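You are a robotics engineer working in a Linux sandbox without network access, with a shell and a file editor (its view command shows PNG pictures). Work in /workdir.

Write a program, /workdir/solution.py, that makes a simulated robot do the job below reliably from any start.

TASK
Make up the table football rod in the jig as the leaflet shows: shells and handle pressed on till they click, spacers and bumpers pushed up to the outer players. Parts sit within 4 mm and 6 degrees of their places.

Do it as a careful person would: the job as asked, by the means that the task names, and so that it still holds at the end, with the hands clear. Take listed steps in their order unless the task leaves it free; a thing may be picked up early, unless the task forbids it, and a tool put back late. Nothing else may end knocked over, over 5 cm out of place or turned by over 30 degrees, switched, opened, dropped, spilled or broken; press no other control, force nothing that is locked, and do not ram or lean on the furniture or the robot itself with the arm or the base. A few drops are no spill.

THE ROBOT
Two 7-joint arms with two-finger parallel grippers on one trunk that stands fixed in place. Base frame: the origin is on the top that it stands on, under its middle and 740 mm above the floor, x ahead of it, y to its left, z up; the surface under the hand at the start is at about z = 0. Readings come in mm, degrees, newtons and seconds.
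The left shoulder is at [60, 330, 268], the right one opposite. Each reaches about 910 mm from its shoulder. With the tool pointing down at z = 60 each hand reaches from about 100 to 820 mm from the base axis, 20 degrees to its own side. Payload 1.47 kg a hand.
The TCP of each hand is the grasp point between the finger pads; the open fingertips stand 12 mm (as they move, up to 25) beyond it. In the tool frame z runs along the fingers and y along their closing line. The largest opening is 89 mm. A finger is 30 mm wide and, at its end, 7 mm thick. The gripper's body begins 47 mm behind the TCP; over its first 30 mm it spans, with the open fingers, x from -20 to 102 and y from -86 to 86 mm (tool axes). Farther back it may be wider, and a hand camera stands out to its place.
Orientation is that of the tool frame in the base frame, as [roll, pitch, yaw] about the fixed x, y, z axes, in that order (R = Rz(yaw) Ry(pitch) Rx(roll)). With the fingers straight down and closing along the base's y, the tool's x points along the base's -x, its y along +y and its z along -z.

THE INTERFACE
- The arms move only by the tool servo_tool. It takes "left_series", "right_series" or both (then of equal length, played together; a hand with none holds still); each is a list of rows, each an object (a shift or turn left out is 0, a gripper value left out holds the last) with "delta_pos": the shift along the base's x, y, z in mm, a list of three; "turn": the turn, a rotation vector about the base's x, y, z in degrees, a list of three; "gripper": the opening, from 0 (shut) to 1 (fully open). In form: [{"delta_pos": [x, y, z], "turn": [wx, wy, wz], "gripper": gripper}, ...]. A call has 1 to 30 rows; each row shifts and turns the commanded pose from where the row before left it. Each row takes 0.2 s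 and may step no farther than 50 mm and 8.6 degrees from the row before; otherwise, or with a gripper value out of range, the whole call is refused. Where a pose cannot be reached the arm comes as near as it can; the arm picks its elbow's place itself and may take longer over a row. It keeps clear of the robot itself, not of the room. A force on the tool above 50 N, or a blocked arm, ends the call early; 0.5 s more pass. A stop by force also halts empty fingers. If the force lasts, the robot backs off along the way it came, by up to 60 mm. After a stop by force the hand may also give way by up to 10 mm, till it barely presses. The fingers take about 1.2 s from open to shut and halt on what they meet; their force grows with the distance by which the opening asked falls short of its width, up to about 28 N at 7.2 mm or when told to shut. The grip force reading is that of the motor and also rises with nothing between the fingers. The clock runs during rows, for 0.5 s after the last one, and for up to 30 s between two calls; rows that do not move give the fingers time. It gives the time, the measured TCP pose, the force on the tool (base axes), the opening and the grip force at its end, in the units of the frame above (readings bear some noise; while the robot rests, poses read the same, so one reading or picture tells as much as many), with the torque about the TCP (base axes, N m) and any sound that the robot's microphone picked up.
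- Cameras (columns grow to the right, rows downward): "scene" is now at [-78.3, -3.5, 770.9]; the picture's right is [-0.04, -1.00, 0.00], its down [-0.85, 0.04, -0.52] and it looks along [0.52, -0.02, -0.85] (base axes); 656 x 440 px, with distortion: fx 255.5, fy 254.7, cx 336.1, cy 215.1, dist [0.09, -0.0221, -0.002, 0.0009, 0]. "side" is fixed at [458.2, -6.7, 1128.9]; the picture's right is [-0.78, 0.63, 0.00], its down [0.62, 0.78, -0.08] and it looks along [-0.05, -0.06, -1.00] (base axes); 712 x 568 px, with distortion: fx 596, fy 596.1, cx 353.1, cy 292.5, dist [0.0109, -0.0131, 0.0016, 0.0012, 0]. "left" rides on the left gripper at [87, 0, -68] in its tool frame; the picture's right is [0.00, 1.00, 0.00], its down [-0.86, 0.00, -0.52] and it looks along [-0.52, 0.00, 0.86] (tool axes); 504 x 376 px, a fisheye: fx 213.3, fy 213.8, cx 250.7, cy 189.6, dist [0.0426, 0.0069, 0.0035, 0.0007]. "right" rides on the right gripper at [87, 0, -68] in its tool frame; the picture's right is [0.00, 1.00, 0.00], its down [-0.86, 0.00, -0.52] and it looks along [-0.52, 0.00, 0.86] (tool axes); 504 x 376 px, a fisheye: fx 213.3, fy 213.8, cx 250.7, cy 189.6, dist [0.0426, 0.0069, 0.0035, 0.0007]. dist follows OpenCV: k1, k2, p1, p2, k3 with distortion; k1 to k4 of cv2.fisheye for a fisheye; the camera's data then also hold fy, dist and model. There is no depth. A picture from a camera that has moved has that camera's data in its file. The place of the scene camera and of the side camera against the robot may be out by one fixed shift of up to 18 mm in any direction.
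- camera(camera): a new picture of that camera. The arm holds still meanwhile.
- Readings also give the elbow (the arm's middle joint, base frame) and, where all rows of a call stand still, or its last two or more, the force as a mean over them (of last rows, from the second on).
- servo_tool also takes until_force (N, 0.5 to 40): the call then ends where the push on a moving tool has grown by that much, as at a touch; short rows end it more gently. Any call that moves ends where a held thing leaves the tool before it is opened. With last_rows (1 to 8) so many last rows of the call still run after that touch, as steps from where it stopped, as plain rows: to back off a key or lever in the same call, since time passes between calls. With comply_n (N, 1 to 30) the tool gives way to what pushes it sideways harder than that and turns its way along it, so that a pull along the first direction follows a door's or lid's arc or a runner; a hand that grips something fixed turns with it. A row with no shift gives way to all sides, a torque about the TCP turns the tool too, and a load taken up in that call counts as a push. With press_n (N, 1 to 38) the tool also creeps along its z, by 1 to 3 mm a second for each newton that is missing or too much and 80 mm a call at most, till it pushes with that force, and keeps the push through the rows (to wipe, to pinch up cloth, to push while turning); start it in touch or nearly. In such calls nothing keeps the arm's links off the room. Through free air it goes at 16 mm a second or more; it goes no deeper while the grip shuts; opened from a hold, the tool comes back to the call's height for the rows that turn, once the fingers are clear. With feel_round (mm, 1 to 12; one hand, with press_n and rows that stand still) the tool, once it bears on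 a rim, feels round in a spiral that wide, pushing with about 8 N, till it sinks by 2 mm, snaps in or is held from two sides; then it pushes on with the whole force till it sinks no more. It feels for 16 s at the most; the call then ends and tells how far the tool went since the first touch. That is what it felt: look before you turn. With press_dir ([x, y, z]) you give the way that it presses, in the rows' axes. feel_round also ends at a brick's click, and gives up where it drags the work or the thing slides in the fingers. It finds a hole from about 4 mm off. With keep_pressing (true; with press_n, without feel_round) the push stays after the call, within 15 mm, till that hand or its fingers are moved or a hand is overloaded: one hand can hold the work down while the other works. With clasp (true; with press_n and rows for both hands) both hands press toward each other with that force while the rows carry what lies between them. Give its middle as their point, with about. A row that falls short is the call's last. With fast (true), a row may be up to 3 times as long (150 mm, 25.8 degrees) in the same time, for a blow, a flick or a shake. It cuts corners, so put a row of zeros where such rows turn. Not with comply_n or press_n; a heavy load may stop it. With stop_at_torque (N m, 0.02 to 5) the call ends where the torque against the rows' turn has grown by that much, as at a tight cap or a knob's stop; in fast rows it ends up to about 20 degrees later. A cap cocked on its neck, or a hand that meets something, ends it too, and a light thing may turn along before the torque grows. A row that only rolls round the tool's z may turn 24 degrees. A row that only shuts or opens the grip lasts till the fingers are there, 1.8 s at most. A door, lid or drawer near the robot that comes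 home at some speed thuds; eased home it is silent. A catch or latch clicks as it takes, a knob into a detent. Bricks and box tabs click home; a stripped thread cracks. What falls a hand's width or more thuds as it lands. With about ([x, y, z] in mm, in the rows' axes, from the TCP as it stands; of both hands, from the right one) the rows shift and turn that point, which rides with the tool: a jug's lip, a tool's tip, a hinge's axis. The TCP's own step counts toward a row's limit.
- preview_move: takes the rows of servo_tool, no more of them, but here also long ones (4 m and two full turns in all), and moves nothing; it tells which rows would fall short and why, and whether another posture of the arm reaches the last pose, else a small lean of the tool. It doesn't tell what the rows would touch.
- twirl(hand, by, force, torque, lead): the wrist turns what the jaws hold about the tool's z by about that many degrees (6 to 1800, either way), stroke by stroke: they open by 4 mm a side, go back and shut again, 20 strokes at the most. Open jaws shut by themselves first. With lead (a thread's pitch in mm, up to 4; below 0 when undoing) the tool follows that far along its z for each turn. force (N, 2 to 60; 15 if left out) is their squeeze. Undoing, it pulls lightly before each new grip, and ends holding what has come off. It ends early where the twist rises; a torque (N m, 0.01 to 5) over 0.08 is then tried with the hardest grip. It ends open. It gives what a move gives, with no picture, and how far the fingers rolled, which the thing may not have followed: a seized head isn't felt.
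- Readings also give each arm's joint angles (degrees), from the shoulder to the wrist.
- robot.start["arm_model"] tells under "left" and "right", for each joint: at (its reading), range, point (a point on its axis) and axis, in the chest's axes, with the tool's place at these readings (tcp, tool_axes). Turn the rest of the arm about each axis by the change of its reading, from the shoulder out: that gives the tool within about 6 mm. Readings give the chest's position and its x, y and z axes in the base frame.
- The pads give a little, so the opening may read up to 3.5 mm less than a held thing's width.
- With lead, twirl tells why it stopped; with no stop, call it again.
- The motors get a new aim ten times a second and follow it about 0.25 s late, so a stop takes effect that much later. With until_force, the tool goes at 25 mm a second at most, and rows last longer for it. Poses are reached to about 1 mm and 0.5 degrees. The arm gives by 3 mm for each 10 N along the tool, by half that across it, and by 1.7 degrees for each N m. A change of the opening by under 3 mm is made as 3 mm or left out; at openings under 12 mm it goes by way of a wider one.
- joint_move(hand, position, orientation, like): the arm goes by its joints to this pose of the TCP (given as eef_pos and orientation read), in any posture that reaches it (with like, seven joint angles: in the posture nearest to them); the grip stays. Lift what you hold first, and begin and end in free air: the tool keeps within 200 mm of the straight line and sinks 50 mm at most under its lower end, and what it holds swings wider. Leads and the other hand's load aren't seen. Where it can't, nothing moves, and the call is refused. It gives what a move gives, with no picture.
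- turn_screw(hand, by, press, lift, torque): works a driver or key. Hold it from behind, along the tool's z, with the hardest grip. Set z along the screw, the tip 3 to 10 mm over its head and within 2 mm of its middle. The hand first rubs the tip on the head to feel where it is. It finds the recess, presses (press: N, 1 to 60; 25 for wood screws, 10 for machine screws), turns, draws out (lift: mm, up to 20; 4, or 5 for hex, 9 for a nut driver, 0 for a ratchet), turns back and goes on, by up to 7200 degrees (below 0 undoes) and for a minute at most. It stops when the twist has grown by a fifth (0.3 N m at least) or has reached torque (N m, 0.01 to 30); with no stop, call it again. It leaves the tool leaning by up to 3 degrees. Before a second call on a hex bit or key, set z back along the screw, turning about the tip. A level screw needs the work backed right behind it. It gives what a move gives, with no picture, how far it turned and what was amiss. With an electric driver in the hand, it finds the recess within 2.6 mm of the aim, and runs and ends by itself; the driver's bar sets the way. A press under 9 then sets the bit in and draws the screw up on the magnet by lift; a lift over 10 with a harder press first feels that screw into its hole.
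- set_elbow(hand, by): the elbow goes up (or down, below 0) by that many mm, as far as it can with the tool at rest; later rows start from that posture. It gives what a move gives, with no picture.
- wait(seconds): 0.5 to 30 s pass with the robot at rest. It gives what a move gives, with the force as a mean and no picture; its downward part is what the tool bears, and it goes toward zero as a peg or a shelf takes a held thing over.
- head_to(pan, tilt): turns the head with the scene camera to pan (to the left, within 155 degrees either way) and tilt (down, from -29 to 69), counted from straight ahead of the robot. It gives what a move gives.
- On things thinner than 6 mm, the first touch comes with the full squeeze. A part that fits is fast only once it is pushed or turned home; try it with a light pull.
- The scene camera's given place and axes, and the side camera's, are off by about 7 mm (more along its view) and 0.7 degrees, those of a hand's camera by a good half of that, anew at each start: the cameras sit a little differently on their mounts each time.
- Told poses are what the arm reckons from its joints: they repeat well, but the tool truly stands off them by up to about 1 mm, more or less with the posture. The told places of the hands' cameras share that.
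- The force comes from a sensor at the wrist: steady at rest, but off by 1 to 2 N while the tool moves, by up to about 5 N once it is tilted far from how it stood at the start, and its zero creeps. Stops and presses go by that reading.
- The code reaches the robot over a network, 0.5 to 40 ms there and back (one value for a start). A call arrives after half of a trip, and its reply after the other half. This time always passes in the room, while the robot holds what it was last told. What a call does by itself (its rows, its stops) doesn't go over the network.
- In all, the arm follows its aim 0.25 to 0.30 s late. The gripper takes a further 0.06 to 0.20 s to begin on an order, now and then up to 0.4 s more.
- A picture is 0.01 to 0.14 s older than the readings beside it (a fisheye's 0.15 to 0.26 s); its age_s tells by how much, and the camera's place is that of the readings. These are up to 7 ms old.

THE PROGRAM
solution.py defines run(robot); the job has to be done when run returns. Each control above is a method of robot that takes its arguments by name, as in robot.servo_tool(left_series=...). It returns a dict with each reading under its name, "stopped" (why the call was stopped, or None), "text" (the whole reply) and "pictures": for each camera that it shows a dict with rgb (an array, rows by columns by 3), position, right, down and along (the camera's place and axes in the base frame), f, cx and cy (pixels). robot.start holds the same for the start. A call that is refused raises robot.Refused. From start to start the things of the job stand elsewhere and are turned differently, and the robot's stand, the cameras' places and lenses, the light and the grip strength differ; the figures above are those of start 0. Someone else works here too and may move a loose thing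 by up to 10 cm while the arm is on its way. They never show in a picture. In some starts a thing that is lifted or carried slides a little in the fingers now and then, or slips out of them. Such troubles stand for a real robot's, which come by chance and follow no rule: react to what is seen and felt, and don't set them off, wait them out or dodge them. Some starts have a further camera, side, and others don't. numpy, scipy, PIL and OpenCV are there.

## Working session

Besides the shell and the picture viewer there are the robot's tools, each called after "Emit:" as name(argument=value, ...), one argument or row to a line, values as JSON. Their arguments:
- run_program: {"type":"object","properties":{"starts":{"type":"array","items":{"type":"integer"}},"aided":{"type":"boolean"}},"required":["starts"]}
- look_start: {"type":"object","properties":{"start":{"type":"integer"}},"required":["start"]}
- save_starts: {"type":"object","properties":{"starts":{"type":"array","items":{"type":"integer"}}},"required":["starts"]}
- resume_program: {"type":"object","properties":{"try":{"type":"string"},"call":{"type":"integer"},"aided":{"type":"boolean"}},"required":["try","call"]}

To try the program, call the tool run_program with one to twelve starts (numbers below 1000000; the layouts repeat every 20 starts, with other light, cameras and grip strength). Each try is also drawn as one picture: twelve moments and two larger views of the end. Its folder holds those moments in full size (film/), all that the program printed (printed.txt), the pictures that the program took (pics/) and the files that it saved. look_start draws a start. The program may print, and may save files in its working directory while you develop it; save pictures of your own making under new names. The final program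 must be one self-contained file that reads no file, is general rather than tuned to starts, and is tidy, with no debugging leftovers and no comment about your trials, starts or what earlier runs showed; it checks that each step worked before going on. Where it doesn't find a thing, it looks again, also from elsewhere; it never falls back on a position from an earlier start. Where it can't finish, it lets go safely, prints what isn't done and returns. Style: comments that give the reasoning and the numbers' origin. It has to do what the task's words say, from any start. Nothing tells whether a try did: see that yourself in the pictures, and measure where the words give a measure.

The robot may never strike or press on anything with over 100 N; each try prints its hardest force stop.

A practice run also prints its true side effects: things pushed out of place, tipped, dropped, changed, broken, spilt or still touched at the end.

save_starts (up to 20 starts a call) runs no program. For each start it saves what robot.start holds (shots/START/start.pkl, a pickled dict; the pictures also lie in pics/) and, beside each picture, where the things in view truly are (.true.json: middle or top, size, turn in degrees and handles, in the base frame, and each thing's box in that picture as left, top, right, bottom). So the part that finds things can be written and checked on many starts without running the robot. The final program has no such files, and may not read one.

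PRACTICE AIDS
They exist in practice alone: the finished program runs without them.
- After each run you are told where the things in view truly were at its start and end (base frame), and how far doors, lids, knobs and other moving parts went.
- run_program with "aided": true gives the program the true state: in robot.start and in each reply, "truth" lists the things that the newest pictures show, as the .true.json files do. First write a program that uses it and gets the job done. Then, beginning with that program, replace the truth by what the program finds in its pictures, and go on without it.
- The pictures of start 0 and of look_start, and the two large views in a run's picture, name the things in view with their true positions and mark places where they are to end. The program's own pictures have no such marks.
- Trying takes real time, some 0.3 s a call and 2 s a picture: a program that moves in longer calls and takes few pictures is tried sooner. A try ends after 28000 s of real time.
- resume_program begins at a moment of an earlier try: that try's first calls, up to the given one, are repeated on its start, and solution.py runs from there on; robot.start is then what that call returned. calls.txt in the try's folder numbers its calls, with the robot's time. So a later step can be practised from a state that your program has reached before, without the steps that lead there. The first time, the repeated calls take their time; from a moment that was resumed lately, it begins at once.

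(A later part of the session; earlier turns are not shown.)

```bash
cd /workdir; cat src/a_head.py src/b_shapes.py
```

```text
"""Make up the table football rod in its jig.

The leaflet's order: three back shells into the nests (heads away from the robot), the rod into
their grooves (collars astride the middle player, long end to the right), three front shells
pressed on, two spacers, two bumpers, the handle.

Everything is found with the two hand cameras, whose mounts are first calibrated on the jig's
screws. Lengths are in mm, angles in degrees, forces in N; a pose is a 4 x 4 matrix.
"""
from collections import namedtuple
from itertools import product

import cv2
import numpy as np
from scipy.optimize import least_squares
from scipy.spatial.transform import Rotation

X, Y, Z = np.eye(3)
norm, inv = np.linalg.norm, np.linalg.inv


class Trouble(Exception):
    """A step went otherwise than planned; it may be tried again after a new look."""


# ------------------------------------------------------------------------------------ poses

def shift(v):
    pose = np.eye(4)
    pose[:3, 3] = v
    return pose


def turn(v):
    pose = np.eye(4)
    pose[:3, :3] = cv2.Rodrigues(np.radians(np.asarray(v, float)))[0]
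    return pose


def place(pose):
    return pose[:3, 3]


def carry(pose, points):
    """Points given in the pose's own frame, in the frame around it."""
    return np.asarray(points, float) @ pose[:3, :3].T + pose[:3, 3]


def turn_between(a, b):
    """The rotation vector, in base axes, that takes pose a to pose b."""
    return Rotation.from_matrix(b[:3, :3] @ a[:3, :3].T).as_rotvec(degrees=True)


def near(a, b, mm, degrees):
    return norm(place(a) - place(b)) <= mm and norm(turn_between(a, b)) <= degrees


def unit(v):
    return v / (norm(v, axis=-1, keepdims=True) + 1e-12)


def bearing(v):
    return np.degrees(np.arctan2(v[1], v[0]))


def angle(a, b):
    return np.degrees(np.arccos(np.clip(unit(a) @ unit(b), -1, 1)))


def wrap(a):
    return (a + 180) % 360 - 180


def flat(x, y, z, yaw):
    return shift([x, y, z]) @ turn(yaw * Z)


def tool_pose(at, twist, pitch=0):
    """Fingers down at a point, the camera's side toward the bearing `twist`.

    A positive pitch swings the fingertips toward the camera's side.
    """
    return shift(at) @ turn(twist * Z) @ turn(180 * X) @ turn(pitch * Y)


# ----------------------------------------------------------------------------------- shapes
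# The parts' dimensions are measured in rectified close-up pictures and by the jaws' opening.

COLOURS = ["green", "blue", "red", "tan", "brown", "brass", "white", "black"]

Solid = namedtuple("Solid", "colour middle half axis")      # a box, or a cylinder about axis


def span(extent):
    """An extent is (from, to), or one number that stands for as much to either side."""
    return (-extent, extent) if np.isscalar(extent) else extent


def box(colour, x, y, z):
    ends = np.array([span(x), span(y), span(z)], float)
    return Solid(colour, ends.mean(1), abs(ends[:, 1] - ends[:, 0]) / 2, None)


def drum(colour, middle, axis, diameter, length):
    half = np.full(3, diameter / 2)
    half[axis] = length / 2
    return Solid(colour, np.array(middle, float), half, axis)


def lattice(extents, pitch, most=99):
    steps = [np.linspace(a, b, min(most, int(np.ceil(abs(b - a) / pitch)) + 1)) for a, b in extents]
    return np.stack(np.meshgrid(*steps, indexing="ij"), -1).reshape(-1, len(extents))


def skin(solids, pitch):
    """Points spread over the solids' surfaces."""
    clouds = []
    for solid in solids:
        points = lattice([span(h) for h in solid.half], pitch)
        points = points[(abs(points) > solid.half - 1e-6).any(1)]
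        if solid.axis is not None:
            across = np.arange(3) != solid.axis
            over = np.maximum(1, norm(points[:, across], axis=1) / solid.half[across][0])
            points[:, across] /= over[:, None]
        clouds.append(points + solid.middle)
    return np.vstack(clouds)


def distance(solids, points):
    """How far each point is from the nearest solid; below zero inside it."""
    least = np.full(len(points), np.inf)
    for solid in solids:
        off = abs(points - solid.middle)
        out = off - solid.half
        if solid.axis is not None:
            across = np.arange(3) != solid.axis
            out = np.c_[out[:, solid.axis], norm(off[:, across], axis=1) - solid.half[across][0]]
        least = np.minimum(least, norm(np.maximum(out, 0), axis=1) + np.minimum(out.max(1), 0))
    return least


def cast(solids, eye, rays):
    """For each ray, the index of the first solid that it meets (-1 for none) and how far."""
    depths = []
    rays = np.where(abs(rays) < 1e-9, 1e-9, rays)
    for solid in solids:
        start = eye - solid.middle
        a, b = (-solid.half - start) / rays, (solid.half - start) / rays
        enter, leave = np.minimum(a, b).max(-1), np.maximum(a, b).min(-1)
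        if solid.axis is not None:
            across = np.arange(3) != solid.axis
            s, r = start[across], rays[..., across]
            square = (r * r).sum(-1)
            nearest = -(r @ s) / square
            chord = nearest ** 2 - (s @ s - solid.half[across][0] ** 2) / square
            chord = np.sqrt(np.maximum(chord, 0))
            enter, leave = np.maximum(enter, nearest - chord), np.minimum(leave, nearest + chord)
        depths.append(np.where((enter < leave) & (enter > 0), enter, np.inf))
    depth = np.min(depths, 0)
    return np.where(np.isfinite(depth), np.argmin(depths, 0), -1), depth


def outline(solid, eye):
    """Points, about 2 mm apart, on a solid's edges and silhouette, and the lines' directions."""
    axes, lines, points, directions = np.eye(3), [], [], []
    if solid.axis is None:
        for i, s, t in product(range(3), (-1, 1), (-1, 1)):
            lines.append((i, (s * axes[i - 1] + t * axes[i - 2]) * solid.half))
    else:
        i, radius = solid.axis, solid.half[solid.axis - 1]
        to_eye = (eye - solid.middle) * (1 - axes[i])
        cosine = min(1, radius / (norm(to_eye) + 1e-9))
        aside = np.cross(axes[i], unit(to_eye)) * np.sqrt(1 - cosine ** 2)
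        a = np.linspace(0, 2 * np.pi, int(np.pi * radius), endpoint=False)[:, None]
        spokes = np.cos(a) * axes[i - 1] + np.sin(a) * axes[i - 2]
        for s in (-1, 1):
            lines.append((i, radius * (cosine * unit(to_eye) + s * aside)))
            points.append(radius * spokes + s * solid.half[i] * axes[i])
            directions.append(np.cross(axes[i], spokes))
    for i, offset in lines:
        along = lattice([span(max(0, solid.half[i] - 1.5))], 2, 20)     # corners are rounded
        points.append(offset + along * axes[i])
        directions.append(np.tile(axes[i], (len(along), 1)))
    return np.vstack(points) + solid.middle, np.vstack(directions)


def patch(colour, x, y, z, mirrored=False, pitch=5):
    """A level rectangle where a colour is to be seen or, with 'no ' before its name, not."""
    points = lattice([span(x), span(y), (z, z)], pitch, 6)
    return colour, np.vstack([points, points * [1, -1, 1]]) if mirrored else points


class Model:
    """A kind of thing: its solids, and the patches of colour by which it is found."""

    def __init__(self, name, solids, patches=()):
        self.name, self.solids = name, solids
        self.radius = max(norm(abs(s.middle) + s.half) for s in solids)
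        self.skin = skin(solids, 6)
        if patches:
            self.probes = np.vstack([points for _, points in patches])
            counts = [len(points) for _, points in patches]
            self.colour = np.repeat([COLOURS.index(c.split()[-1]) for c, _ in patches], counts)
            self.absent = np.repeat([c.startswith("no ") for c, _ in patches], counts)
            self.weight = np.repeat(1 / np.array(counts), counts) / len(counts)


Thing = namedtuple("Thing", "model pose")

# A shell's x runs from foot to head; z = 0 is its underside as it goes into the jig.
SHELL_THICK = 14
SHELL_BODY = [box("black", (-56.6, -43.4), 11.6, (0, 14)), box("white", (-23, -3), 12.8, (0, 14))]
SHELL_LOOK = [
    patch("blue", (0, 12), 12, 14), patch("blue", (28, 31), 12, 14),
    patch("white", (-20, -6), 9, 14), patch("blue", (-39, -27), 5, 12),
    patch("tan", (39, 52), 6, 14), patch("black", (-54, -47), 8, 14),
    patch("no blue", (-40, 30), (22, 22), 7, True)]
BACK = Model("back shell", SHELL_BODY + [
    box("blue", (-44, -23), 8, (4, 14)), box("blue", (-3, 8), 15.8, (0, 14)),
    box("blue", (8, 22), 15.8, (0, 7.5)), box("blue", (22, 34), 15.8, (0, 14)),
    drum("tan", [45.5, 0, 7], 2, 23, 14),
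    drum("white", [45.5, 0, 16.5], 2, 6, 5), drum("white", [-13, 0, 16.5], 2, 6, 5)], SHELL_LOOK)
FRONT = Model("front shell", SHELL_BODY + [
    box("blue", (-44, -23), 8, (0, 10)), box("blue", (-3, 34), 15.8, (0, 14)),
    drum("tan", [45.5, 0, 6], 2, 23, 12), drum("tan", [45.5, 0, 13], 2, 18, 2),
    box("white", (17, 25), 14, (13, 14.3))], SHELL_LOOK)

# The rod's x runs toward its short end, from midway between the collars.
ROD_SHORT, ROD_LONG = 235, 300
ROD = Model("rod", [
    drum(None, [(ROD_SHORT - ROD_LONG) / 2, 0, 0], 0, 14, ROD_SHORT + ROD_LONG),
    drum("brass", [-22, 0, 0], 0, 22, 7.6), drum("brass", [22, 0, 0], 0, 22, 7.6)], [
    patch("brass", (-23, -21), 7, 6), patch("brass", (21, 23), 7, 6),
    patch("no brass", (-12, 12), 5, 4),
    patch("no brass", (-23, 23), (15, 15), 0, True),
    patch("white", (35, 225), 2, 4), patch("white", (-290, -35), 2, 4),
    patch("no green", (130, 228), 3, 0), patch("no green", (-293, -195), 3, 0),
    patch("green", (180, 240), (13, 13), 0, True), patch("green", (-305, -200), (13, 13), 0, True)])


def sleeve(name, colour, diameter, length):
    """A part that goes on the rod; its x is the way it is pushed on."""
    r, h = diameter / 2, length / 2
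    return Model(name, [drum(colour, [0, 0, 0], 0, diameter, length)], [
        patch(colour, h - 3, (0.6 * r, 0.75 * r), 0.6 * r),
        patch(colour, h - 3, (-0.75 * r, -0.6 * r), 0.6 * r),
        patch(colour, h - 3, 0.3 * r, r), patch("no " + colour, h, (r + 3, r + 5), 0, True),
        patch("no " + colour, (h + 4, h + 7), (8, r - 2), 0.5 * r, True),
        patch("no " + colour, (-h - 7, -h - 4), (8, r - 2), 0.5 * r, True)])


SPACER = sleeve("spacer", "white", 25, 12)
BUMPER = sleeve("bumper", "black", 30, 26)
HANDLE = sleeve("handle", "red", 34, 95)

# The jig's x points away from the robot, from the middle of the middle nest.
NESTS = (-150, 0, 150)
NEST_FLOOR, NEST_WALL = 24, 32
ROD_AT = np.array([15, 0, NEST_FLOOR + SHELL_THICK])
PLAYER_SIDE = 150 + 16                  # the outer players' outer faces
SCREWS = np.array([[x, y, 13.2] for x in (-55, 55) for y in (-75, 75)])
JIG = Model("jig", [box(None, 70, 175, (0, 12))] + [
    box(None, x, (n - 20.5, n + 20.5), (12, top)) for n in NESTS
    for x, top in ((66, NEST_FLOOR), ((36, 66), NEST_WALL), ((-66, -36), NEST_WALL))], [
    patch("tan", 62, (30, 120), 12, True, 25), patch("brown", 60, 15, 26, False, 15),
    patch("brown", 60, (135, 165), 26, True, 15), patch("green", 60, (182, 186), 10, True, 25),
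    patch("no tan", (78, 80), 160, 12), patch("green", (-80, -78), 160, 12)])

# The things that are only to be kept clear of have their length along y, like the jig.
BATTEN = Model("batten", [box(None, 22, 190, (0, 12))], [
    patch("brown", (13, 19), (55, 185), 12, True), patch("brown", (-19, -13), (55, 185), 12, True),
    patch("green", (27, 27), (20, 185), 8, True), patch("green", (-27, -27), (20, 185), 8, True),
    patch("green", 16, (196, 200), 8, True), patch("no white", 3, (60, 90), 12, True)])
REST = Model("rod rest", [box(None, 20, 150, (0, 11)), box(None, 20, (128, 150), (0, 31)),
                          box(None, 20, (-150, -128), (0, 31))], [
    patch("brown", (13, 17), (20, 146), 10, True), patch("brown", (-17, -13), (20, 146), 10, True),
    patch("green", (25, 25), (20, 146), 6, True), patch("green", (-25, -25), (20, 146), 6, True),
    patch("green", 17, (158, 175), 10, True)])
# The leaflet is an A3 sheet that leans back by 28 degrees from its foot, which is at x = 0.
LEAFLET_RISE = np.tan(np.radians(62))
LEAFLET = Model("leaflet", [
    box(None, (z / LEAFLET_RISE, 193), 210, (z, z + 12)) for z in range(0, 264, 12)], [
    patch("white", (3, 3), (20, 200), 3 * LEAFLET_RISE, True),
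    patch("no white", (-8, -4), (20, 200), 0, True),
    patch("white", (25, 25), (20, 200), 25 * LEAFLET_RISE, True),
    patch("white", (12, 12), (195, 205), 12 * LEAFLET_RISE, True),
    patch("green", (12, 12), (217, 227), 12 * LEAFLET_RISE, True)])

# The robot's own feet: the two arms' columns and the camera pole with its plate.
STAND = Model("stand", [
    drum(None, [60, y, height / 2], 2, diameter, height) for y in (-330, 330)
    for diameter, height in ((128, 14), (96, 200))] + [
    drum(None, [0, 0, 40], 2, 92, 80), box(None, (-40, 68), 27, (80, 104)),
    box(None, 20, 20, (0, 700))])
```

```bash
cd /workdir; cat src/c_vision.py
```

```text
# ------------------------------------------------------------------------------------- hand

FULLY_OPEN = 89
FINGER_HALF = 15
# The hand camera in the tool frame, as its pictures' data give it.
CAMERA = shift([86.6, 0, -67.9]) @ turn([-24.39, -24.39, 87.55])


def tip_length(opening):
    """How far the fingertips stand beyond the TCP (measured by touching the table)."""
    return np.interp(opening, [0, 16, 32, 45, 60, 89], [24.5, 25.2, 25, 23.5, 21, 12.5])


def fingers(opening):
    """The fingers in the tool frame: 7 mm thick over the last 10 mm, 14 mm above."""
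    gap, tip = opening / 2, tip_length(opening)
    return [box(None, FINGER_HALF + wider, (s * gap, s * (gap + thick)), (tip - a, tip - b))
            for s in (-1, 1) for wider, thick, a, b in ((0, 7, 0, 10), (1, 14, 10, 45))]


def palm(opening):
    """The knuckles and the palm in the tool frame."""
    gap, tip = opening / 2, tip_length(opening)
    return [box(None, 22, 56, (-80, -46)), box(None, 36, 54, (-175, -80))] + [
        box(None, 12, (s * gap, s * (gap + out)), (tip - a, tip - b))
        for s in (-1, 1) for out, a, b in ((26, 45, 58), (52 - opening / 9, 58, 90))]


HAND_FITTINGS = [box(None, (76, 110), 16, (-100, -62)), box(None, (36, 76), 8, (-125, -88)),
                 box(None, (-60, -30), 18, (-122, -78))]        # camera, its bracket, plug


# ----------------------------------------------------------------------------------- seeing

def ramp(value, zero, one):
    return np.clip((value - zero) / (one - zero), 0, 1)


def sample(image, uv):
    uv = uv.astype(np.float32)
    return cv2.remap(image, uv[..., 0], uv[..., 1], cv2.INTER_LINEAR)


class View:
    """A hand camera's picture: its geometry, and how much each pixel is of each colour."""

    def __init__(self, picture, tool, opening, mount):
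        self.tool, self.opening = tool, opening
        self.focal = np.array([picture["f"], picture["fy"]])
        self.centre = np.array([picture["cx"], picture["cy"]])
        self.lens = np.r_[np.array(picture["dist"])[::-1], 1]
        self.read_colours(picture["rgb"].astype(np.float32) + 4)
        self.set_mount(mount)
        self.mask_hand()

    def read_colours(self, rgb):
        """The green top is the reference for both the colour cast and the local brightness."""
        r, g, b = cv2.GaussianBlur(rgb, (0, 0), 1).transpose(2, 0, 1)
        top = (g * g > 1.3 * r * b) & (g > 0.98 * r) & (g > b) & (g > 25)
        seen = np.median(rgb[top], 0) if top.sum() > 500 else np.array([84, 102, 74])
        self.rgb = rgb * np.float32([0.82, 1, 0.72] / seen)
        self.tone = np.sqrt(cv2.GaussianBlur(self.rgb, (0, 0), 0.6))
        hue, sat, value = cv2.cvtColor(self.tone ** 2, cv2.COLOR_RGB2HSV).transpose(2, 0, 1)

        def spread(image):
            return cv2.blur(cv2.blur(image.astype(np.float32), (101, 101)), (101, 101)) + 0.02

        def about(middle, width):
            return ramp(abs(wrap(hue - middle)), width + 6, width)

        value = value * spread(top) / spread(top * value)
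        warm = about(26, 22)
        self.colours = np.stack([
            about(99, 28) * ramp(sat, 0.1, 0.17),
            about(222, 22) * ramp(sat, 0.3, 0.45),
            about(0, 9) * ramp(sat, 0.42, 0.55),
            warm * ramp(sat, 0.2, 0.3) * ramp(value, 0.9, 1.3),
            warm * ramp(sat, 0.12, 0.2) * ramp(value, 1.5, 1.15),
            about(40, 8) * ramp(sat, 0.42, 0.6),
            ramp(sat, 0.24, 0.15) * ramp(value, 0.6, 1.1),
            ramp(sat, 0.5, 0.3) * ramp(value, 0.55, 0.3)], -1)

    def set_mount(self, mount):
        """The mount's error is a shift and a turn in the camera's own axes."""
        self.camera = self.tool @ CAMERA @ shift(mount[:3]) @ turn(mount[3:])
        self.eye = place(self.camera)

    def mask_hand(self):
        """Mark the pixels that show neither the hand itself nor the rim round the fisheye."""
        rows, columns = self.rgb.shape[:2]
        uv = np.stack(np.meshgrid(np.arange(0.5, columns, 2), np.arange(0.5, rows, 2)), -1)
        hit, _ = cast(fingers(self.opening) + palm(self.opening),
                      carry(inv(self.tool), self.eye), self.rays(uv) @ self.tool[:3, :3])
        clear = (hit < 0) & (norm(uv - self.centre, axis=-1) < 0.49 * columns)
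        self.clear = cv2.resize(clear.astype(np.float32), (columns, rows))
        self.clear[[0, -1]] = self.clear[:, [0, -1]] = 0

    def project(self, points):
        q = (points - self.eye) @ self.camera[:3, :3]
        aside = np.hypot(q[..., 0], q[..., 1]) + 1e-9
        theta = np.arctan2(aside, q[..., 2])
        scale = theta * np.polyval(self.lens, theta ** 2) / aside
        return q[..., :2] * scale[..., None] * self.focal + self.centre

    def rays(self, uv):
        m = (uv - self.centre) / self.focal
        theta = bent = norm(m, axis=-1, keepdims=True) + 1e-9
        for _ in range(8):
            theta = bent / np.polyval(self.lens, theta ** 2)
        return np.concatenate([m / bent * np.sin(theta), np.cos(theta)], -1) @ self.camera[:3, :3].T


def colours_at(views, points):
    """How much each point is of each colour. Steep views count most: less hides from them."""
    total = np.full(points.shape[:-1] + (len(COLOURS),), 0.3e-6, np.float32)
    weights = np.full(points.shape[:-1], 1e-6, np.float32)
    for view in views:
        limit = np.array(view.clear.shape[::-1]) - 1
        u, v = np.moveaxis(np.clip(np.rint(view.project(points)), 0, limit).astype(int), -1, 0)
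        weight = view.clear[v, u] * unit(view.eye - points)[..., 2].astype(np.float32) ** 12
        total += weight[..., None] * view.colours[v, u]
        weights += weight
    return total / weights[..., None]


def likeness(model, poses, views):
    """For each pose, the share (0 to 1) of the model's patches that look as they should."""
    seen = colours_at(views, np.array([carry(pose, model.probes) for pose in poses]))
    seen = seen[:, np.arange(len(model.probes)), model.colour]
    return np.where(model.absent, 1 - seen, seen) @ model.weight


def polish(model, pose, views, scatter, rounds=8):
    """The likeliest pose nearby, by narrowing a cloud of trial poses onto its best members."""
    noise = np.random.default_rng(0).normal(size=(rounds, 64, 6))
    mean, scatter = np.zeros(6), np.array(scatter, float)
    for draws in noise:
        trials = mean + scatter * draws
        scores = likeness(model, [pose @ shift(t[:3]) @ turn(t[3:]) for t in trials], views)
        best = trials[np.argsort(-scores)[:12]]
        mean, scatter = best.mean(0), 0.4 * scatter + 0.6 * best.std(0)
    pose = pose @ shift(mean[:3]) @ turn(mean[3:])
    return pose, likeness(model, [pose], views)[0]


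class Survey:
    """Pictures of the whole top, searched for a model by sliding its patches over a plan view."""

    CELL = 2.5
    AREA = ((-40, 760), (-860, 860))        # what the arms can reach, and a rim

    def __init__(self, views):
        self.views, self.plans = views, {}
        axes = [np.arange(a, b, self.CELL) for a, b in self.AREA]
        self.ground = np.stack(np.meshgrid(*axes, [0], indexing="ij"), -1)[:, :, 0]

    def find(self, model, z, yaws, most):
        """Up to so many (pose, likeness) with the model's origin at height z, the best first."""
        level = 14 if z + model.probes[:, 2].mean() < 20 else 30
        if level not in self.plans:
            self.plans[level] = np.moveaxis(colours_at(self.views, self.ground + level * Z), -1, 0)
        rim = int(norm(model.probes[:, :2], axis=1).max() / self.CELL) + 1
        plan = np.pad(self.plans[level], ((0, 0), (rim, rim), (rim, rim)), constant_values=0.3)
        rows, columns = self.ground.shape[:2]
        weights = np.float32(np.where(model.absent, -model.weight, model.weight))
        best, best_yaw = np.full((rows, columns), -1.0), np.zeros((rows, columns))
        for yaw in yaws:
            cells = np.rint(carry(turn(yaw * Z), model.probes) / self.CELL).astype(int) + rim
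            score = np.zeros((rows, columns), np.float32)
            for (i, j, _), colour, weight in zip(cells, model.colour, weights):
                score += weight * plan[colour, i:i + rows, j:j + columns]
            best_yaw[score > best] = yaw
            best = np.maximum(best, score)
        found = []
        for _ in range(most):
            cell = np.unravel_index(best.argmax(), best.shape)
            pose = shift(self.ground[cell] + z * Z) @ turn(best_yaw[cell] * Z)
            found.append(polish(model, pose, self.views, [3, 3, 0, 0, 0, (yaws[1] - yaws[0]) / 2]))
            best[distance(model.solids, carry(inv(pose), self.ground + z * Z).reshape(-1, 3))
                 .reshape(rows, columns) < 12] = -1
        return sorted(found, key=lambda hit: -hit[1])


def find_edges(model, pose, view, reach):
    """Match the model's visible colour borders to the picture, within `reach` pixels.

    Returns the model's points, the pixels found, the borders' normals and a weight for each.
    """
    eye = carry(inv(pose), view.eye)
    colour = np.array([COLOURS.index(s.colour) if s.colour else -1 for s in model.solids] + [-1])
    lines = [outline(solid, eye) for solid in model.solids]
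    owner = np.repeat(np.arange(len(lines)), [len(points) for points, _ in lines])
    points, directions = (np.vstack(column) for column in zip(*lines))
    uv = view.project(carry(pose, points))
    normal = unit(view.project(carry(pose, points + 0.3 * directions)) - uv)[:, ::-1] * [1, -1]
    (behind, depth_behind), (ahead, depth_ahead) = (
        cast(model.solids, eye, view.rays(uv + s * normal) @ pose[:3, :3]) for s in (-0.4, 0.4))
    swap = ahead == owner
    normal[swap] *= -1
    keep = ((swap | (behind == owner)) & (colour[behind] != colour[ahead]) & (colour[owner] >= 0)
            & (abs(np.where(swap, depth_ahead, depth_behind) - norm(points - eye, axis=1)) < 6))
    for s in (-2.5, 2.5):
        keep &= sample(view.clear, (uv + s * normal)[None])[0] > 0.9
    points, uv, normal, own = points[keep], uv[keep], normal[keep], colour[owner[keep]]
    if not len(points):
        return points, uv, normal, np.zeros(0)

    # The border is the steepest step that has the solid's colour inside it and another outside.
    offsets = np.arange(-reach - 2, reach + 2.1, 0.25)
    across = uv[:, None] + offsets[:, None] * normal[:, None]
    tone, share = sample(view.tone, across), np.zeros(across.shape[:2])
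    for c in set(own):
        share[own == c] = sample(np.ascontiguousarray(view.colours[..., c]), across[own == c])
    step = norm(tone[:, 11:-5] - tone[:, 5:-11], axis=-1)
    fitting = share[:, :-16] * (1 - share[:, 16:])
    offsets = offsets[8:-8]
    at = (step * (0.1 + ramp(fitting, 0, 0.4)) * (1 - 0.4 * (offsets / reach) ** 2)).argmax(1)
    each = np.arange(len(points))
    weight = ramp(fitting[each, at], 0.05, 0.3) * ramp(step[each, at], 0.03, 0.1)
    return points, uv + offsets[at, None] * normal, normal, weight * (abs(offsets[at]) < reach)


def fit(model, pose, views, doubt, reaches=(8, 5, 3, 3)):
    """Fit a model's edges. `doubt` is how far each shift and turn, in its own axes, may be off.

    Returns the pose and the share of the edges that were then found where they belong.
    """
    def moved(x):
        return pose @ shift((x * doubt)[:3]) @ turn((x * doubt)[3:])

    def misses(x):
        at = moved(x)
        return np.concatenate([((view.project(carry(at, points)) - uv) * normal).sum(1)
                               for view, (points, uv, normal, _) in zip(views, edges)])

    x = np.zeros(6)
    for reach in reaches:
        edges = [find_edges(model, moved(x), view, reach) for view in views]
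        weight = np.concatenate([e[3] for e in edges])
        if weight.sum() < 6:
            return pose, 0.0
        for _ in range(5):
            miss = misses(x)
            slope = np.array([misses(x + 0.01 * e) - miss for e in np.eye(6)]) / 0.01
            trust = weight / (1 + (4 * miss / reach) ** 2)      # Cauchy: strays count little
            x = x - np.linalg.solve(slope * trust @ slope.T + np.eye(6), slope * trust @ miss + x)
    return moved(x), np.mean((weight > 0.3) & (abs(misses(x)) < 1.6))


def find_screw(view, at, reach):
    """The pixel of the screw head, a grey 8 mm disc on the orange board, near a point; or None."""
    cell, half = 0.25, 6.5
    steps = np.arange(-reach - half, reach + half + cell / 2, cell)
    grid = np.stack(np.meshgrid(steps, steps, [0], indexing="ij"), -1)[:, :, 0]
    uv = view.project(at + grid)
    rgb, clear = sample(view.rgb, uv), sample(view.clear, uv)
    n, middle = int(half / cell), len(steps) // 2
    disc = norm(grid[middle - n:middle + n + 1, middle - n:middle + n + 1], axis=-1) < 4
    grey = np.clip((rgb[..., 2] + 0.04) / (rgb[..., 0] + 0.04), 0, 0.9)
    match = cv2.matchTemplate(grey, cv2.GaussianBlur(np.float32(disc), (0, 0), 2),
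                              cv2.TM_CCOEFF_NORMED)
    match[cv2.erode(clear, np.ones((2 * n + 1, 2 * n + 1)))[n:-n, n:-n] < 0.9] = 0
    i, j = np.unravel_index(match.argmax(), match.shape)
    return uv[i + n, j + n] if match[i, j] > 0.78 else None


def calibrate(views, jig):
    """The camera's mount and the jig's pose that make all views agree on the jig's screws."""
    def pose_of(x):
        return jig @ flat(*x[6:])

    def misses(x):
        for view in views:
            view.set_mount(x[:6])
        screws = carry(pose_of(x), SCREWS)
        # The mount is good to about 4 mm and 0.4 degrees, a screw's pixel to about 0.3.
        prior = 0.3 * x / [4, 4, 5, 0.5, 0.5, 0.5, 20, 20, 0.7, 5]
        return np.concatenate([view.project(screws[i]) - uv for view, i, uv in seen] + [prior])

    x = np.zeros(10)
    for reach in (18, 4):
        seen = [(view, i, find_screw(view, screw, reach))
                for view in views for i, screw in enumerate(carry(pose_of(x), SCREWS))]
        seen = [s for s in seen if s[2] is not None]
        if len(seen) < 10:
            raise Trouble("too few of the jig's screws are to be seen")
        for scale in (3, 0.5):
            x = least_squares(misses, x, loss="cauchy", f_scale=scale).x
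        miss = np.median(abs(misses(x)[:-10]))
    if miss > 0.6:
        raise Trouble("the views of the jig's screws do not agree")
    return x[:6], pose_of(x)
```

```bash
cd /workdir; cat src/d_arm.py; cat dev/dbg.py dev/lib.py dev/e7.py dev/t2.py
```

```text
# ------------------------------------------------------------------------------------- arms

UPPER_ARM, FOREARM = 297.7, 351.2       # these five from the joints' points in arm_model
FOREARM_CRANK = 12.75                   # the forearm's axis against the line elbow to wrist
WRIST_BACK, WRIST_ASIDE = 246.8, 76     # the wrist joint, from the TCP


def lean_and_twist(pose):
    """Split a tool pose into a twist about the vertical and, after it, a lean."""
    lean = unit(np.cross(-Z, pose[:3, 2])) * angle(-Z, pose[:3, 2])
    return lean, bearing((turn(-lean) @ pose)[:3, 0])


Posture = namedtuple("Posture", "elbow wrist stretch bend roll")


class Arm:
    """One arm: its readings, the pose last commanded (aim), and ways to move it."""

    def __init__(self, robot, name):
        self.robot, self.name = robot, name
        self.side = 1 if name == "left" else -1
        self.shoulder = np.array([60, 330 * self.side, 268.0])
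        self.mount = np.zeros(6)
        self.note(robot.wait(seconds=0.5))
        self.aim = self.pose

    def note(self, reply):
        self.reply = reply
        self.pose = shift(reply[self.name + "_eef_pos"])
        self.pose[:3, :3] = Rotation.from_euler(
            "xyz", reply[self.name + "_orientation"], degrees=True).as_matrix()
        self.force = np.array(reply[self.name + "_force"])
        self.opening = reply[self.name + "_opening"]
        self.joints = reply[self.name + "_joint angles"]

    def posture(self, pose):
        """The elbow-up posture for a tool pose; the wrist's place is found by iteration."""
        along = pose[:3, 2]
        flange = place(pose) - WRIST_BACK * along
        forearm = unit((flange - self.shoulder) * [1, 1, 0])
        for _ in range(6):
            ahead = unit(forearm - (forearm @ along) * along)
            wrist = flange - WRIST_ASIDE * ahead
            span = wrist - self.shoulder
            stretch, out = norm(span), unit(span * [1, 1, 0])
            cosine = (stretch ** 2 + FOREARM ** 2 - UPPER_ARM ** 2) / (2 * stretch * FOREARM)
            slope = np.arcsin(span[2] / stretch) - np.arccos(np.clip(cosine, -1, 1))
            axis = slope - np.radians(FOREARM_CRANK)
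            forearm = unit(forearm + 2 * (out * np.cos(axis) + Z * np.sin(axis)))
        elbow = wrist - FOREARM * (out * np.cos(slope) + Z * np.sin(slope))
        roll = bearing([pose[:3, 0] @ ahead, pose[:3, 1] @ ahead])
        return Posture(elbow, wrist, stretch, angle(forearm, along), roll)

    def strain(self, pose):
        """0 for an easy pose, more toward the ends of the joints, inf where it is out of reach."""
        p = self.posture(pose)
        if not (105 < p.stretch < 632 and 10 < p.bend < 150 and abs(p.roll) < 168):
            return np.inf
        return (max(0, 150 - p.stretch) + max(0, p.stretch - 590) + 2 * max(0, 20 - p.bend)
                + max(0, abs(p.roll) - 150)) / 2

    def play(self, rows, **options):
        """Run rows. Returns whether the touch asked for by until_force ended them."""
        for first in range(0, len(rows), 30):
            batch = rows[first:first + 30]
            self.note(self.robot.servo_tool(**{self.name + "_series": batch}, **options))
            for row in batch:
                at = place(self.aim) + row.get("delta_pos", 0)
                self.aim = turn(row.get("turn", [0, 0, 0])) @ self.aim
                self.aim[:3, 3] = at
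            stopped = self.reply["stopped"]
            # After a stop or a row that fell short, the robot goes on from where the tool is.
            if stopped or (norm(self.force) < 5 and not near(self.aim, self.pose, 1.5, 0.8)):
                self.aim = self.pose
            if stopped and "as was asked" in stopped:
                return True
            if stopped:
                raise Trouble(stopped)
        return False

    def rows_through(self, poses, step):
        rows, last = [], self.aim
        for pose in poses:
            way, swing = place(pose) - place(last), turn_between(last, pose)
            n = int(max(1, np.ceil(norm(way) / step), np.ceil(norm(swing) / 8.5)))
            rows += [{"delta_pos": (way / n).tolist(), "turn": (swing / n).tolist()}] * n
            last = pose
        return rows

    def move(self, *poses, step=30):
        """Go through free air, straight from pose to pose."""
        self.play(self.rows_through(poses, step) + [{}])
        if not near(self.pose, poses[-1], 4, 2):
            raise Trouble(f"the {self.name} hand fell short of its aim")

    def feel(self, way, force, step=2):
        """Go along a vector till the push has grown by that force; returns whether it did."""
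        return self.play(self.rows_through([shift(way) @ self.aim], step), until_force=force)

    def settle(self, pose, away=Z):
        """Reach a pose to 0.3 mm. The arm ignores steps under about 0.7 mm, hence the run-up."""
        for _ in range(4):
            if near(self.pose, pose, 0.3, 0.3):
                break
            self.move(shift(2 * away) @ pose, pose)
            self.aim = self.pose

    def route(self, goal, height):
        """Poses to a goal: up to that TCP height, round the shoulder, and down.

        The tool twists the way round that keeps the last joint within its range.
        """
        def coordinates(pose, roll):
            out = place(pose) - self.shoulder
            lean, twist = lean_and_twist(pose)
            twist = bearing(out) + roll + wrap(twist - bearing(out) - roll)
            return np.r_[place(pose)[:2], max(pose[2, 3], height), twist, lean]

        start = coordinates(self.aim, self.side * self.joints[6])
        end = coordinates(goal, self.posture(goal).roll)
        change = end - start
        n = int(max(1, norm(change[:3]) / 35, norm(change[3:]) / 8)) + 1
        poses = []
        for share in np.linspace(0, 1, n + 1):
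            c = start + share * change
            pose = shift(c[:3]) @ turn(c[4:]) @ tool_pose([0, 0, 0], c[3])
            # Nearer than this to the shoulder the elbow is folded up and swings aside.
            out = (place(pose) - WRIST_BACK * pose[:3, 2] - self.shoulder) * [1, 1, 0]
            detour = min(max(0, 225 - norm(out)), 30 * n * min(share, 1 - share))
            poses.append(shift(detour * unit(out)) @ pose)
        return poses + [goal]

    def raise_elbow(self):
        """Return to the elbow-up posture that the planning assumes; only high in free air."""
        if abs(self.joints[2]) < 30:
            return
        p = self.posture(self.pose)
        like = [-self.side * bearing(p.wrist - self.shoulder), -30, 0, 150, 0, p.bend,
                self.side * p.roll]
        try:
            self.note(self.robot.joint_move(
                hand=self.name, position=place(self.pose).tolist(),
                orientation=self.reply[self.name + "_orientation"], like=[float(a) for a in like]))
        except self.robot.Refused:
            self.note(self.robot.set_elbow(hand=self.name, by=200))
        self.aim = self.pose

    def grip(self, opening):
        self.play([{"gripper": opening / FULLY_OPEN}, {}, {}])

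    def look(self):
        picture = self.robot.camera(camera=self.name)["pictures"][self.name]
        return View(picture, self.pose, self.opening, self.mount)



import pickle as _pk
_look=Arm.look; _n=[0]
def _l(self):
    r=self.robot.camera(camera=self.name)
    d=dict(pic=r['pictures'][self.name],pose=self.pose,opening=self.opening,mount=self.mount.copy(),truth=r.get('truth'),hand=self.name,joints=self.joints,clock=self.reply['clock'])
    _pk.dump(d,open('v_%03d.pkl'%_n[0],'wb')); _n[0]+=1
    v=View(d['pic'],self.pose,self.opening,self.mount); v.truth=d['truth']; v.n=_n[0]-1
    return v
Arm.look=_l
import glob,pickle,json,os,time,sys
exec(''.join(open(f).read() for f in sorted(glob.glob('/workdir/src/*.py'))))
np.set_printoptions(precision=2,suppress=True,linewidth=200)
def save(n,im): cv2.imwrite('/workdir/tmp/'+n+'.png',np.ascontiguousarray(im[...,::-1]))
def loadv(f,mount=None):
    d=pickle.load(open(f,'rb')); v=View(d['pic'],d['pose'],d['opening'],d['mount'] if mount is None else mount); v.d=d; return v
def draw(v,model,pose,im=None,f=3,reach=3):
    if im is None: im=cv2.resize((255*np.clip(v.tone/1.6,0,1)).astype(np.uint8),None,fx=f,fy=f,interpolation=cv2.INTER_CUBIC)
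    P,uv,n,w=find_edges(model,pose,v,reach)
    for a,b,ww in zip(v.project(carry(pose,P)),uv,w):
        a=tuple(np.int32((a+.5)*f)); b=tuple(np.int32((b+.5)*f))
        if ww>.3: cv2.line(im,a,b,(255,255,0))
        cv2.circle(im,a,1,(0,255,0) if ww>.3 else (255,0,255),-1)
    return im
def crop(v,im,pose,w=420,h=420,f=3):
    c=v.project(place(pose))*f; return cv2.getRectSubPix(im,(w,h),(float(c[0]),float(c[1])))
def tile(I,n):
    while len(I)%n: I.append(I[0]*0)
    return np.vstack([np.hstack(I[i:i+n]) for i in range(0,len(I),n)])
class View:
    def __init__(s,*a): pass
def run(robot):
    arms=[Arm(robot,'left'),Arm(robot,'right')]
    for a in sorted(arms,key=lambda a:-a.side*a.pose[1,3]):
        a.move(shift([330,a.side*np.clip(a.side*a.pose[1,3],200,520),300]-place(a.aim))@a.aim)
        a.raise_elbow()
        a.move(*a.route(tool_pose([330,500*a.side,280],-90*a.side,15),280)); a.raise_elbow()
    for a in arms:
        for y in (500,250,0):
            g=tool_pose([330,y*a.side,280],-90*a.side,15)
            a.move(*a.route(g,280)); a.look()
        a.move(*a.route(tool_pose([300,500*a.side,280],-90*a.side,0),280))
    print(arms[0].joints,arms[1].joints)
from lib import *
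for s in map(int,sys.argv[1:]):
    t=time.time()
    V=[loadv(f) for f in sorted(glob.glob(f'../runs/010_start{s}/v_*.pkl'))]
    T=list({(x['name'],tuple(x['centre'])):x for v in V for x in v.d['truth']}.values())
    S=Survey(V); print('== start',s)
    for m,z,yaws,n,key,off in ((JIG,0,range(-24,25,3),2,None,0),(BACK,0,range(0,360,10),8,'shell',0),(ROD,30,range(50,131,2),2,'steel',-32.5),(BATTEN,0,range(-30,31,2),2,'batten',0),(REST,0,range(-30,31,2),2,'rest',0),(LEAFLET,0,range(-30,31,2),2,'leaf',96.5),(SPACER,22.4,range(0,180,15),4,'spacer',0),(BUMPER,25.2,range(0,180,15),4,'bumper',0),(HANDLE,27,range(0,180,10),2,'handle',0)):
        o=[]
        for p,sc in S.find(m,z,yaws,n):
            c=carry(p,[off,0,0]); e=c[:2]; a=bearing(p[:3,0]); ok=''
            if key:
                x=min([x for x in T if key in x['name']],key=lambda x:norm(x['centre'][:2]-c[:2]))
                if norm(x['centre'][:2]-c[:2])<25: e=c[:2]-x['centre'][:2]; a=(a-x['yaw'])%180-90; ok='+'
            o.append('%s%.2f(%.0f,%.0f,%.0f)'%(ok,sc,*e,a))
        print(' ',m.name[:6],*o,end=' |')
    print(round(time.time()-t))
```

```bash
cd /workdir; cat dev/e4.py dev/base2.py; ls runs; ls shots; cat lst.py
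```

```text
J=np.array([240.3,-90,0])
def run(robot):
    L,R=Arm(robot,'left'),Arm(robot,'right')
    for i in range(2):
        R.read(robot.set_elbow(hand='right',by=200)); print(R.q)
    R.line([380,-400,250],tool(90))
    L.line([400,150,250],tool(-90))
    for i,((x,y,a),n) in enumerate(zip([(246,196,16),(306,343,-144),(551,305,172)],(-150,0,150))):
        a+=90; e=rv([0,0,a])@X; p=np.array([x,y,28])+12*e
        L.grip(50); L.travel(p+25*Z,tool(a)); L.settle(p+25*Z,tool(a)); L.line(p,step=8); L.grip(0)
        q=J+[12+(L.p-p)@e,n,52]
        L.travel(q+14*Z,tool(0)); L.settle(q+14*Z,tool(0))
        L.line(q-3*Z,step=1.5,until_force=4); print(L.p); L.grip(45); L.line(q+40*Z)
    p=np.array([365.3,-101,30+18.])
    L.grip(40); L.travel(p+30*Z,tool(87));L.settle(p+30*Z,tool(87)); L.pic('r0'); L.line(p,step=8); L.grip(0); L.log('grip')
    d=L.p[1]+87
    L.line(p+40*Z,step=8,rest=2); L.log('lift'); L.tr('steel','r1')
    q=J+[15,-32.5+d,38+18]
    L.travel(q+20*Z,tool(90),z=90); L.settle(q+20*Z,tool(90)); L.tr('steel','r2')
    L.line(q-3*Z,step=1.5,until_force=6); L.log('down'); L.grip(30); L.line(q+40*Z); L.tr('steel','r3')
    L.travel([300,100,130],tool(90))
    for i,((x,y,a),n) in enumerate(zip([(560,-392,-102),(392,-526,-180),(251,-425,17)],(150,0,-150))):
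        a+=90; e=rv([0,0,a])@X; p=np.array([x,y,29])-21*e
        R.grip(45); R.travel(p+25*Z,tool(a)); R.settle(p+25*Z,tool(a)); R.pic('fa%d'%i); R.line(p,step=8); R.grip(0); R.log('grip')
        q=J+[-21+(R.p-p)@e,n,29+38]
        if i==2: R.line(p+4*Z); R.line(p+4*Z-50*e,step=10)
        R.travel(q+14*Z,tool(0)); R.settle(q+14*Z,tool(0)); R.tr('front','fh%d'%i)
        R.line(q-3*Z,step=1,until_force=3); R.log('down'); R.tr('front','fd%d'%i)
        if i==0:
            R.line(R.p-12*Z,step=1,until_force=30); R.log('push'); R.tr('front','fe%d'%i)
        R.grip(45); R.line(q+30*Z); R.tr('front','fp%d'%i)
        R.grip(0); R.line(J+[15,n,85]); R.line(J+[15,n,62],step=1,until_force=38); R.log('press')
        R.line(q+40*Z); R.tr('front','fq%d'%i)
    R.travel([330,-330,130],tool(90))
    print('CALLS',R.last['clock'])
    for A,nm,c,ln,sg,y0 in ((L,'spacer',[438,7,22.4],12,1,166),(R,'spacer',[436,-268,22.4],12,-1,166),(L,'bumper',[438,-48,25.2],26,1,178),(R,'bumper',[435,-323,25.2],26,-1,178),(R,'handle',[437,-160,27],95,-1,250)):
        tag=A.h[0]+nm[:2]
        off=max(0,18-ln/2) 
        T=tool(-90*sg); p=np.array(c)+[0,sg*off,18]
        A.grip(45); A.travel(p+30*Z,T); A.settle(p+30*Z,T); A.pic(tag+'0'); A.line(p,step=8); A.grip(0); A.log('grip')
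        end=235 if sg>0 else 300
        q=J+[15,sg*(end+off+ln/2+8),38+A.p[2]-c[2]]
        A.travel(q,T); A.settle(q,T); A.tr(nm,tag+'1')
        A.line(q-sg*Y*16,step=1,until_force=5); A.log('in'); A.tr(nm,tag+'2')
        q[1]=J[1]+sg*(y0+off+ln/2-6)
        A.line(q,step=4 if nm!='handle' else 2,until_force=10 if nm=='spacer' else 35); A.log('home'); A.tr(nm,tag+'3')
        A.grip(50); A.line(A.p+60*Z); A.tr(nm,tag+'4')
        A.travel([330,J[1]+sg*280,130],T)
import numpy as np, cv2, time, pickle
from scipy.spatial.transform import Rotation as Rot
np.set_printoptions(precision=1,suppress=True)
def rotm(o): return Rot.from_euler('xyz',o,degrees=True).as_matrix()
def rv(v): return Rot.from_rotvec(v,degrees=True).as_matrix()
DOWN=np.diag([-1.,1,-1]); Z=np.array([0,0,1.]); X=np.array([1.,0,0]); Y=np.array([0,1.,0])
def tool(phi,tilt=0): return rv([0,0,phi-180])@rv([0,tilt,0])@DOWN
def wrap(a): return (a+180)%360-180
KN=('clock','left_','right_','chest','head ','left joints','right joints')
class Arm:
    def __init__(s,robot,h):
        s.r=robot; s.h=h; s.sh=np.array([60,330 if h=='left' else -330,268.]); s.read(robot.start if 'clock' in robot.start else robot.wait(seconds=0.5)); s.sync()
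    def read(s,r):
        s.last=r; h=s.h; s.p=np.array(r[h+'_eef_pos']); s.R=rotm(r[h+'_orientation']); s.F=np.array(r[h+'_force']); s.g=r[h+'_opening']; s.q=np.array(r[h+'_joint angles'])
    def sync(s): s.cp=s.p.copy(); s.cR=s.R.copy()
    def log(s,t): print(t,s.h[0],s.p,'F',s.F,'T',s.last[s.h+'_torque'],'g',s.g,s.last[s.h+'_finger_force'],[l[:150] for l in s.last['text'].split('\n') if not l.startswith(KN)])
    def play(s,rows,**k):
        for i in range(0,len(rows),30):
            s.read(s.r.servo_tool(**{s.h+'_series':rows[i:i+30]},**k))
            for r in rows[i:i+30]:
                s.cp=s.cp+r.get('delta_pos',0); s.cR=rv(r.get('turn',[0,0,0]))@s.cR
            if s.last['stopped'] or 'press_n' in k or 'comply_n' in k:
                s.cp=s.p.copy()
                if 'comply_n' in k: s.sync()
                if s.last['stopped']:
                    if not k: s.log('STOP')
                    break
    def line(s,p,R=None,step=30,rest=0,**k):
        d=np.array(p,float)-s.cp
        w=np.zeros(3) if R is None else Rot.from_matrix(R@s.cR.T).as_rotvec(degrees=True)
        n=int(max(1,np.ceil(np.linalg.norm(d)/step),np.ceil(np.linalg.norm(w)/8)))
        s.play([{'delta_pos':(d/n).tolist(),'turn':(w/n).tolist()}]*n+[{}]*rest,**k)
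    def rel(s,p,R):
        az=np.degrees(np.arctan2(p[1]-s.sh[1],p[0]-s.sh[0])); return az+wrap(np.degrees(np.arctan2(R[1,0],R[0,0]))-az)
    def travel(s,p,R,z=110):
        p=np.array(p,float)
        if s.cp[2]<z: s.line([*s.cp[:2],z])
        a,b=s.rel(s.cp,s.cR),s.rel(p,R); p0=s.cp.copy(); p1=np.array([p[0],p[1],max(z,p[2])])
        if abs(a-b)>150: s.line((p0+p1)/2,tool((a+b)/2))
        s.line(p1,R); s.line(p,R,rest=1)
        if np.linalg.norm(s.p-p)>2: s.log('OFF')
    def settle(s,p,R,away=Z):
        for i in range(3):
            s.line(p+2*away,R); s.line(p,R,rest=1)
            if np.linalg.norm(s.p-p)<0.3: break
            s.sync()
    def grip(s,g): s.play([{'gripper':g/89},{},{}])
    def pic(s,name):
        s.play([{}])
        r=s.r.camera(camera=s.h); r['state']={k:v for k,v in s.last.items() if k not in('truth','pictures')}
        pickle.dump(r,open(f'p_{name}.pkl','wb')); return r
    def tr(s,name,tag):
        r=s.pic(tag)
        T=[t for t in r['truth'] if name in t['name']]
        if T:
            t=min(T,key=lambda t:np.linalg.norm(t['centre']-s.p)); print('   truth',tag,t['centre'],t['yaw'],t['tilt'],t['foot_top_z'])
002_start0
003_start0
004_start0
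005_start0
006_start0
007_start0
009_start0
010_start0
010_start1
010_start2
010_start3
010_start4
010_start5
010_start6
010_start7
010_start8
010_start9
0
1
10
11
112
12
13
14
15
16
17
18
19
2
20
21
22
23
3
35
37
4
5
55
6
7
8
9
import json,glob,pickle
ab={'grooved batten':'bat','leaflet':'leaf','nylon spacer':'sp','player back shell':'B','player front shell':'F','rod handle':'H','rod rest':'rest','rubber bumper':'bu','steel rod':'rod'}
sizes=set()
import sys
for s in map(int,sys.argv[1:]):
    T={}
    for f in sorted(glob.glob(f'shots/{s}/pics/*.true.json')):
        for t in json.load(open(f))['things']:
            T[(t['name'],tuple(t['centre']))]=t
    d=pickle.load(open(f'shots/{s}/start.pkl','rb'))
    print('==',s,d['left_eef_pos'],d['right_eef_pos'],d['chest position'],d.get('head pan, tilt'),list(d['pictures']),[ (p['f']) for p in d['pictures'].values()], d['arm_model']['left']['point'][0],d['arm_model']['right']['point'][0])
    print('  ',' '.join(f"{ab.get(t['name'],t['name'])}({t['centre'][0]:.0f},{t['centre'][1]:.0f},{t['yaw']:.0f})" for k,t in sorted(T.items())))
    for k,t in T.items(): sizes.add((t['name'],tuple(t['size']),tuple(t['foot_top_z'])))
```

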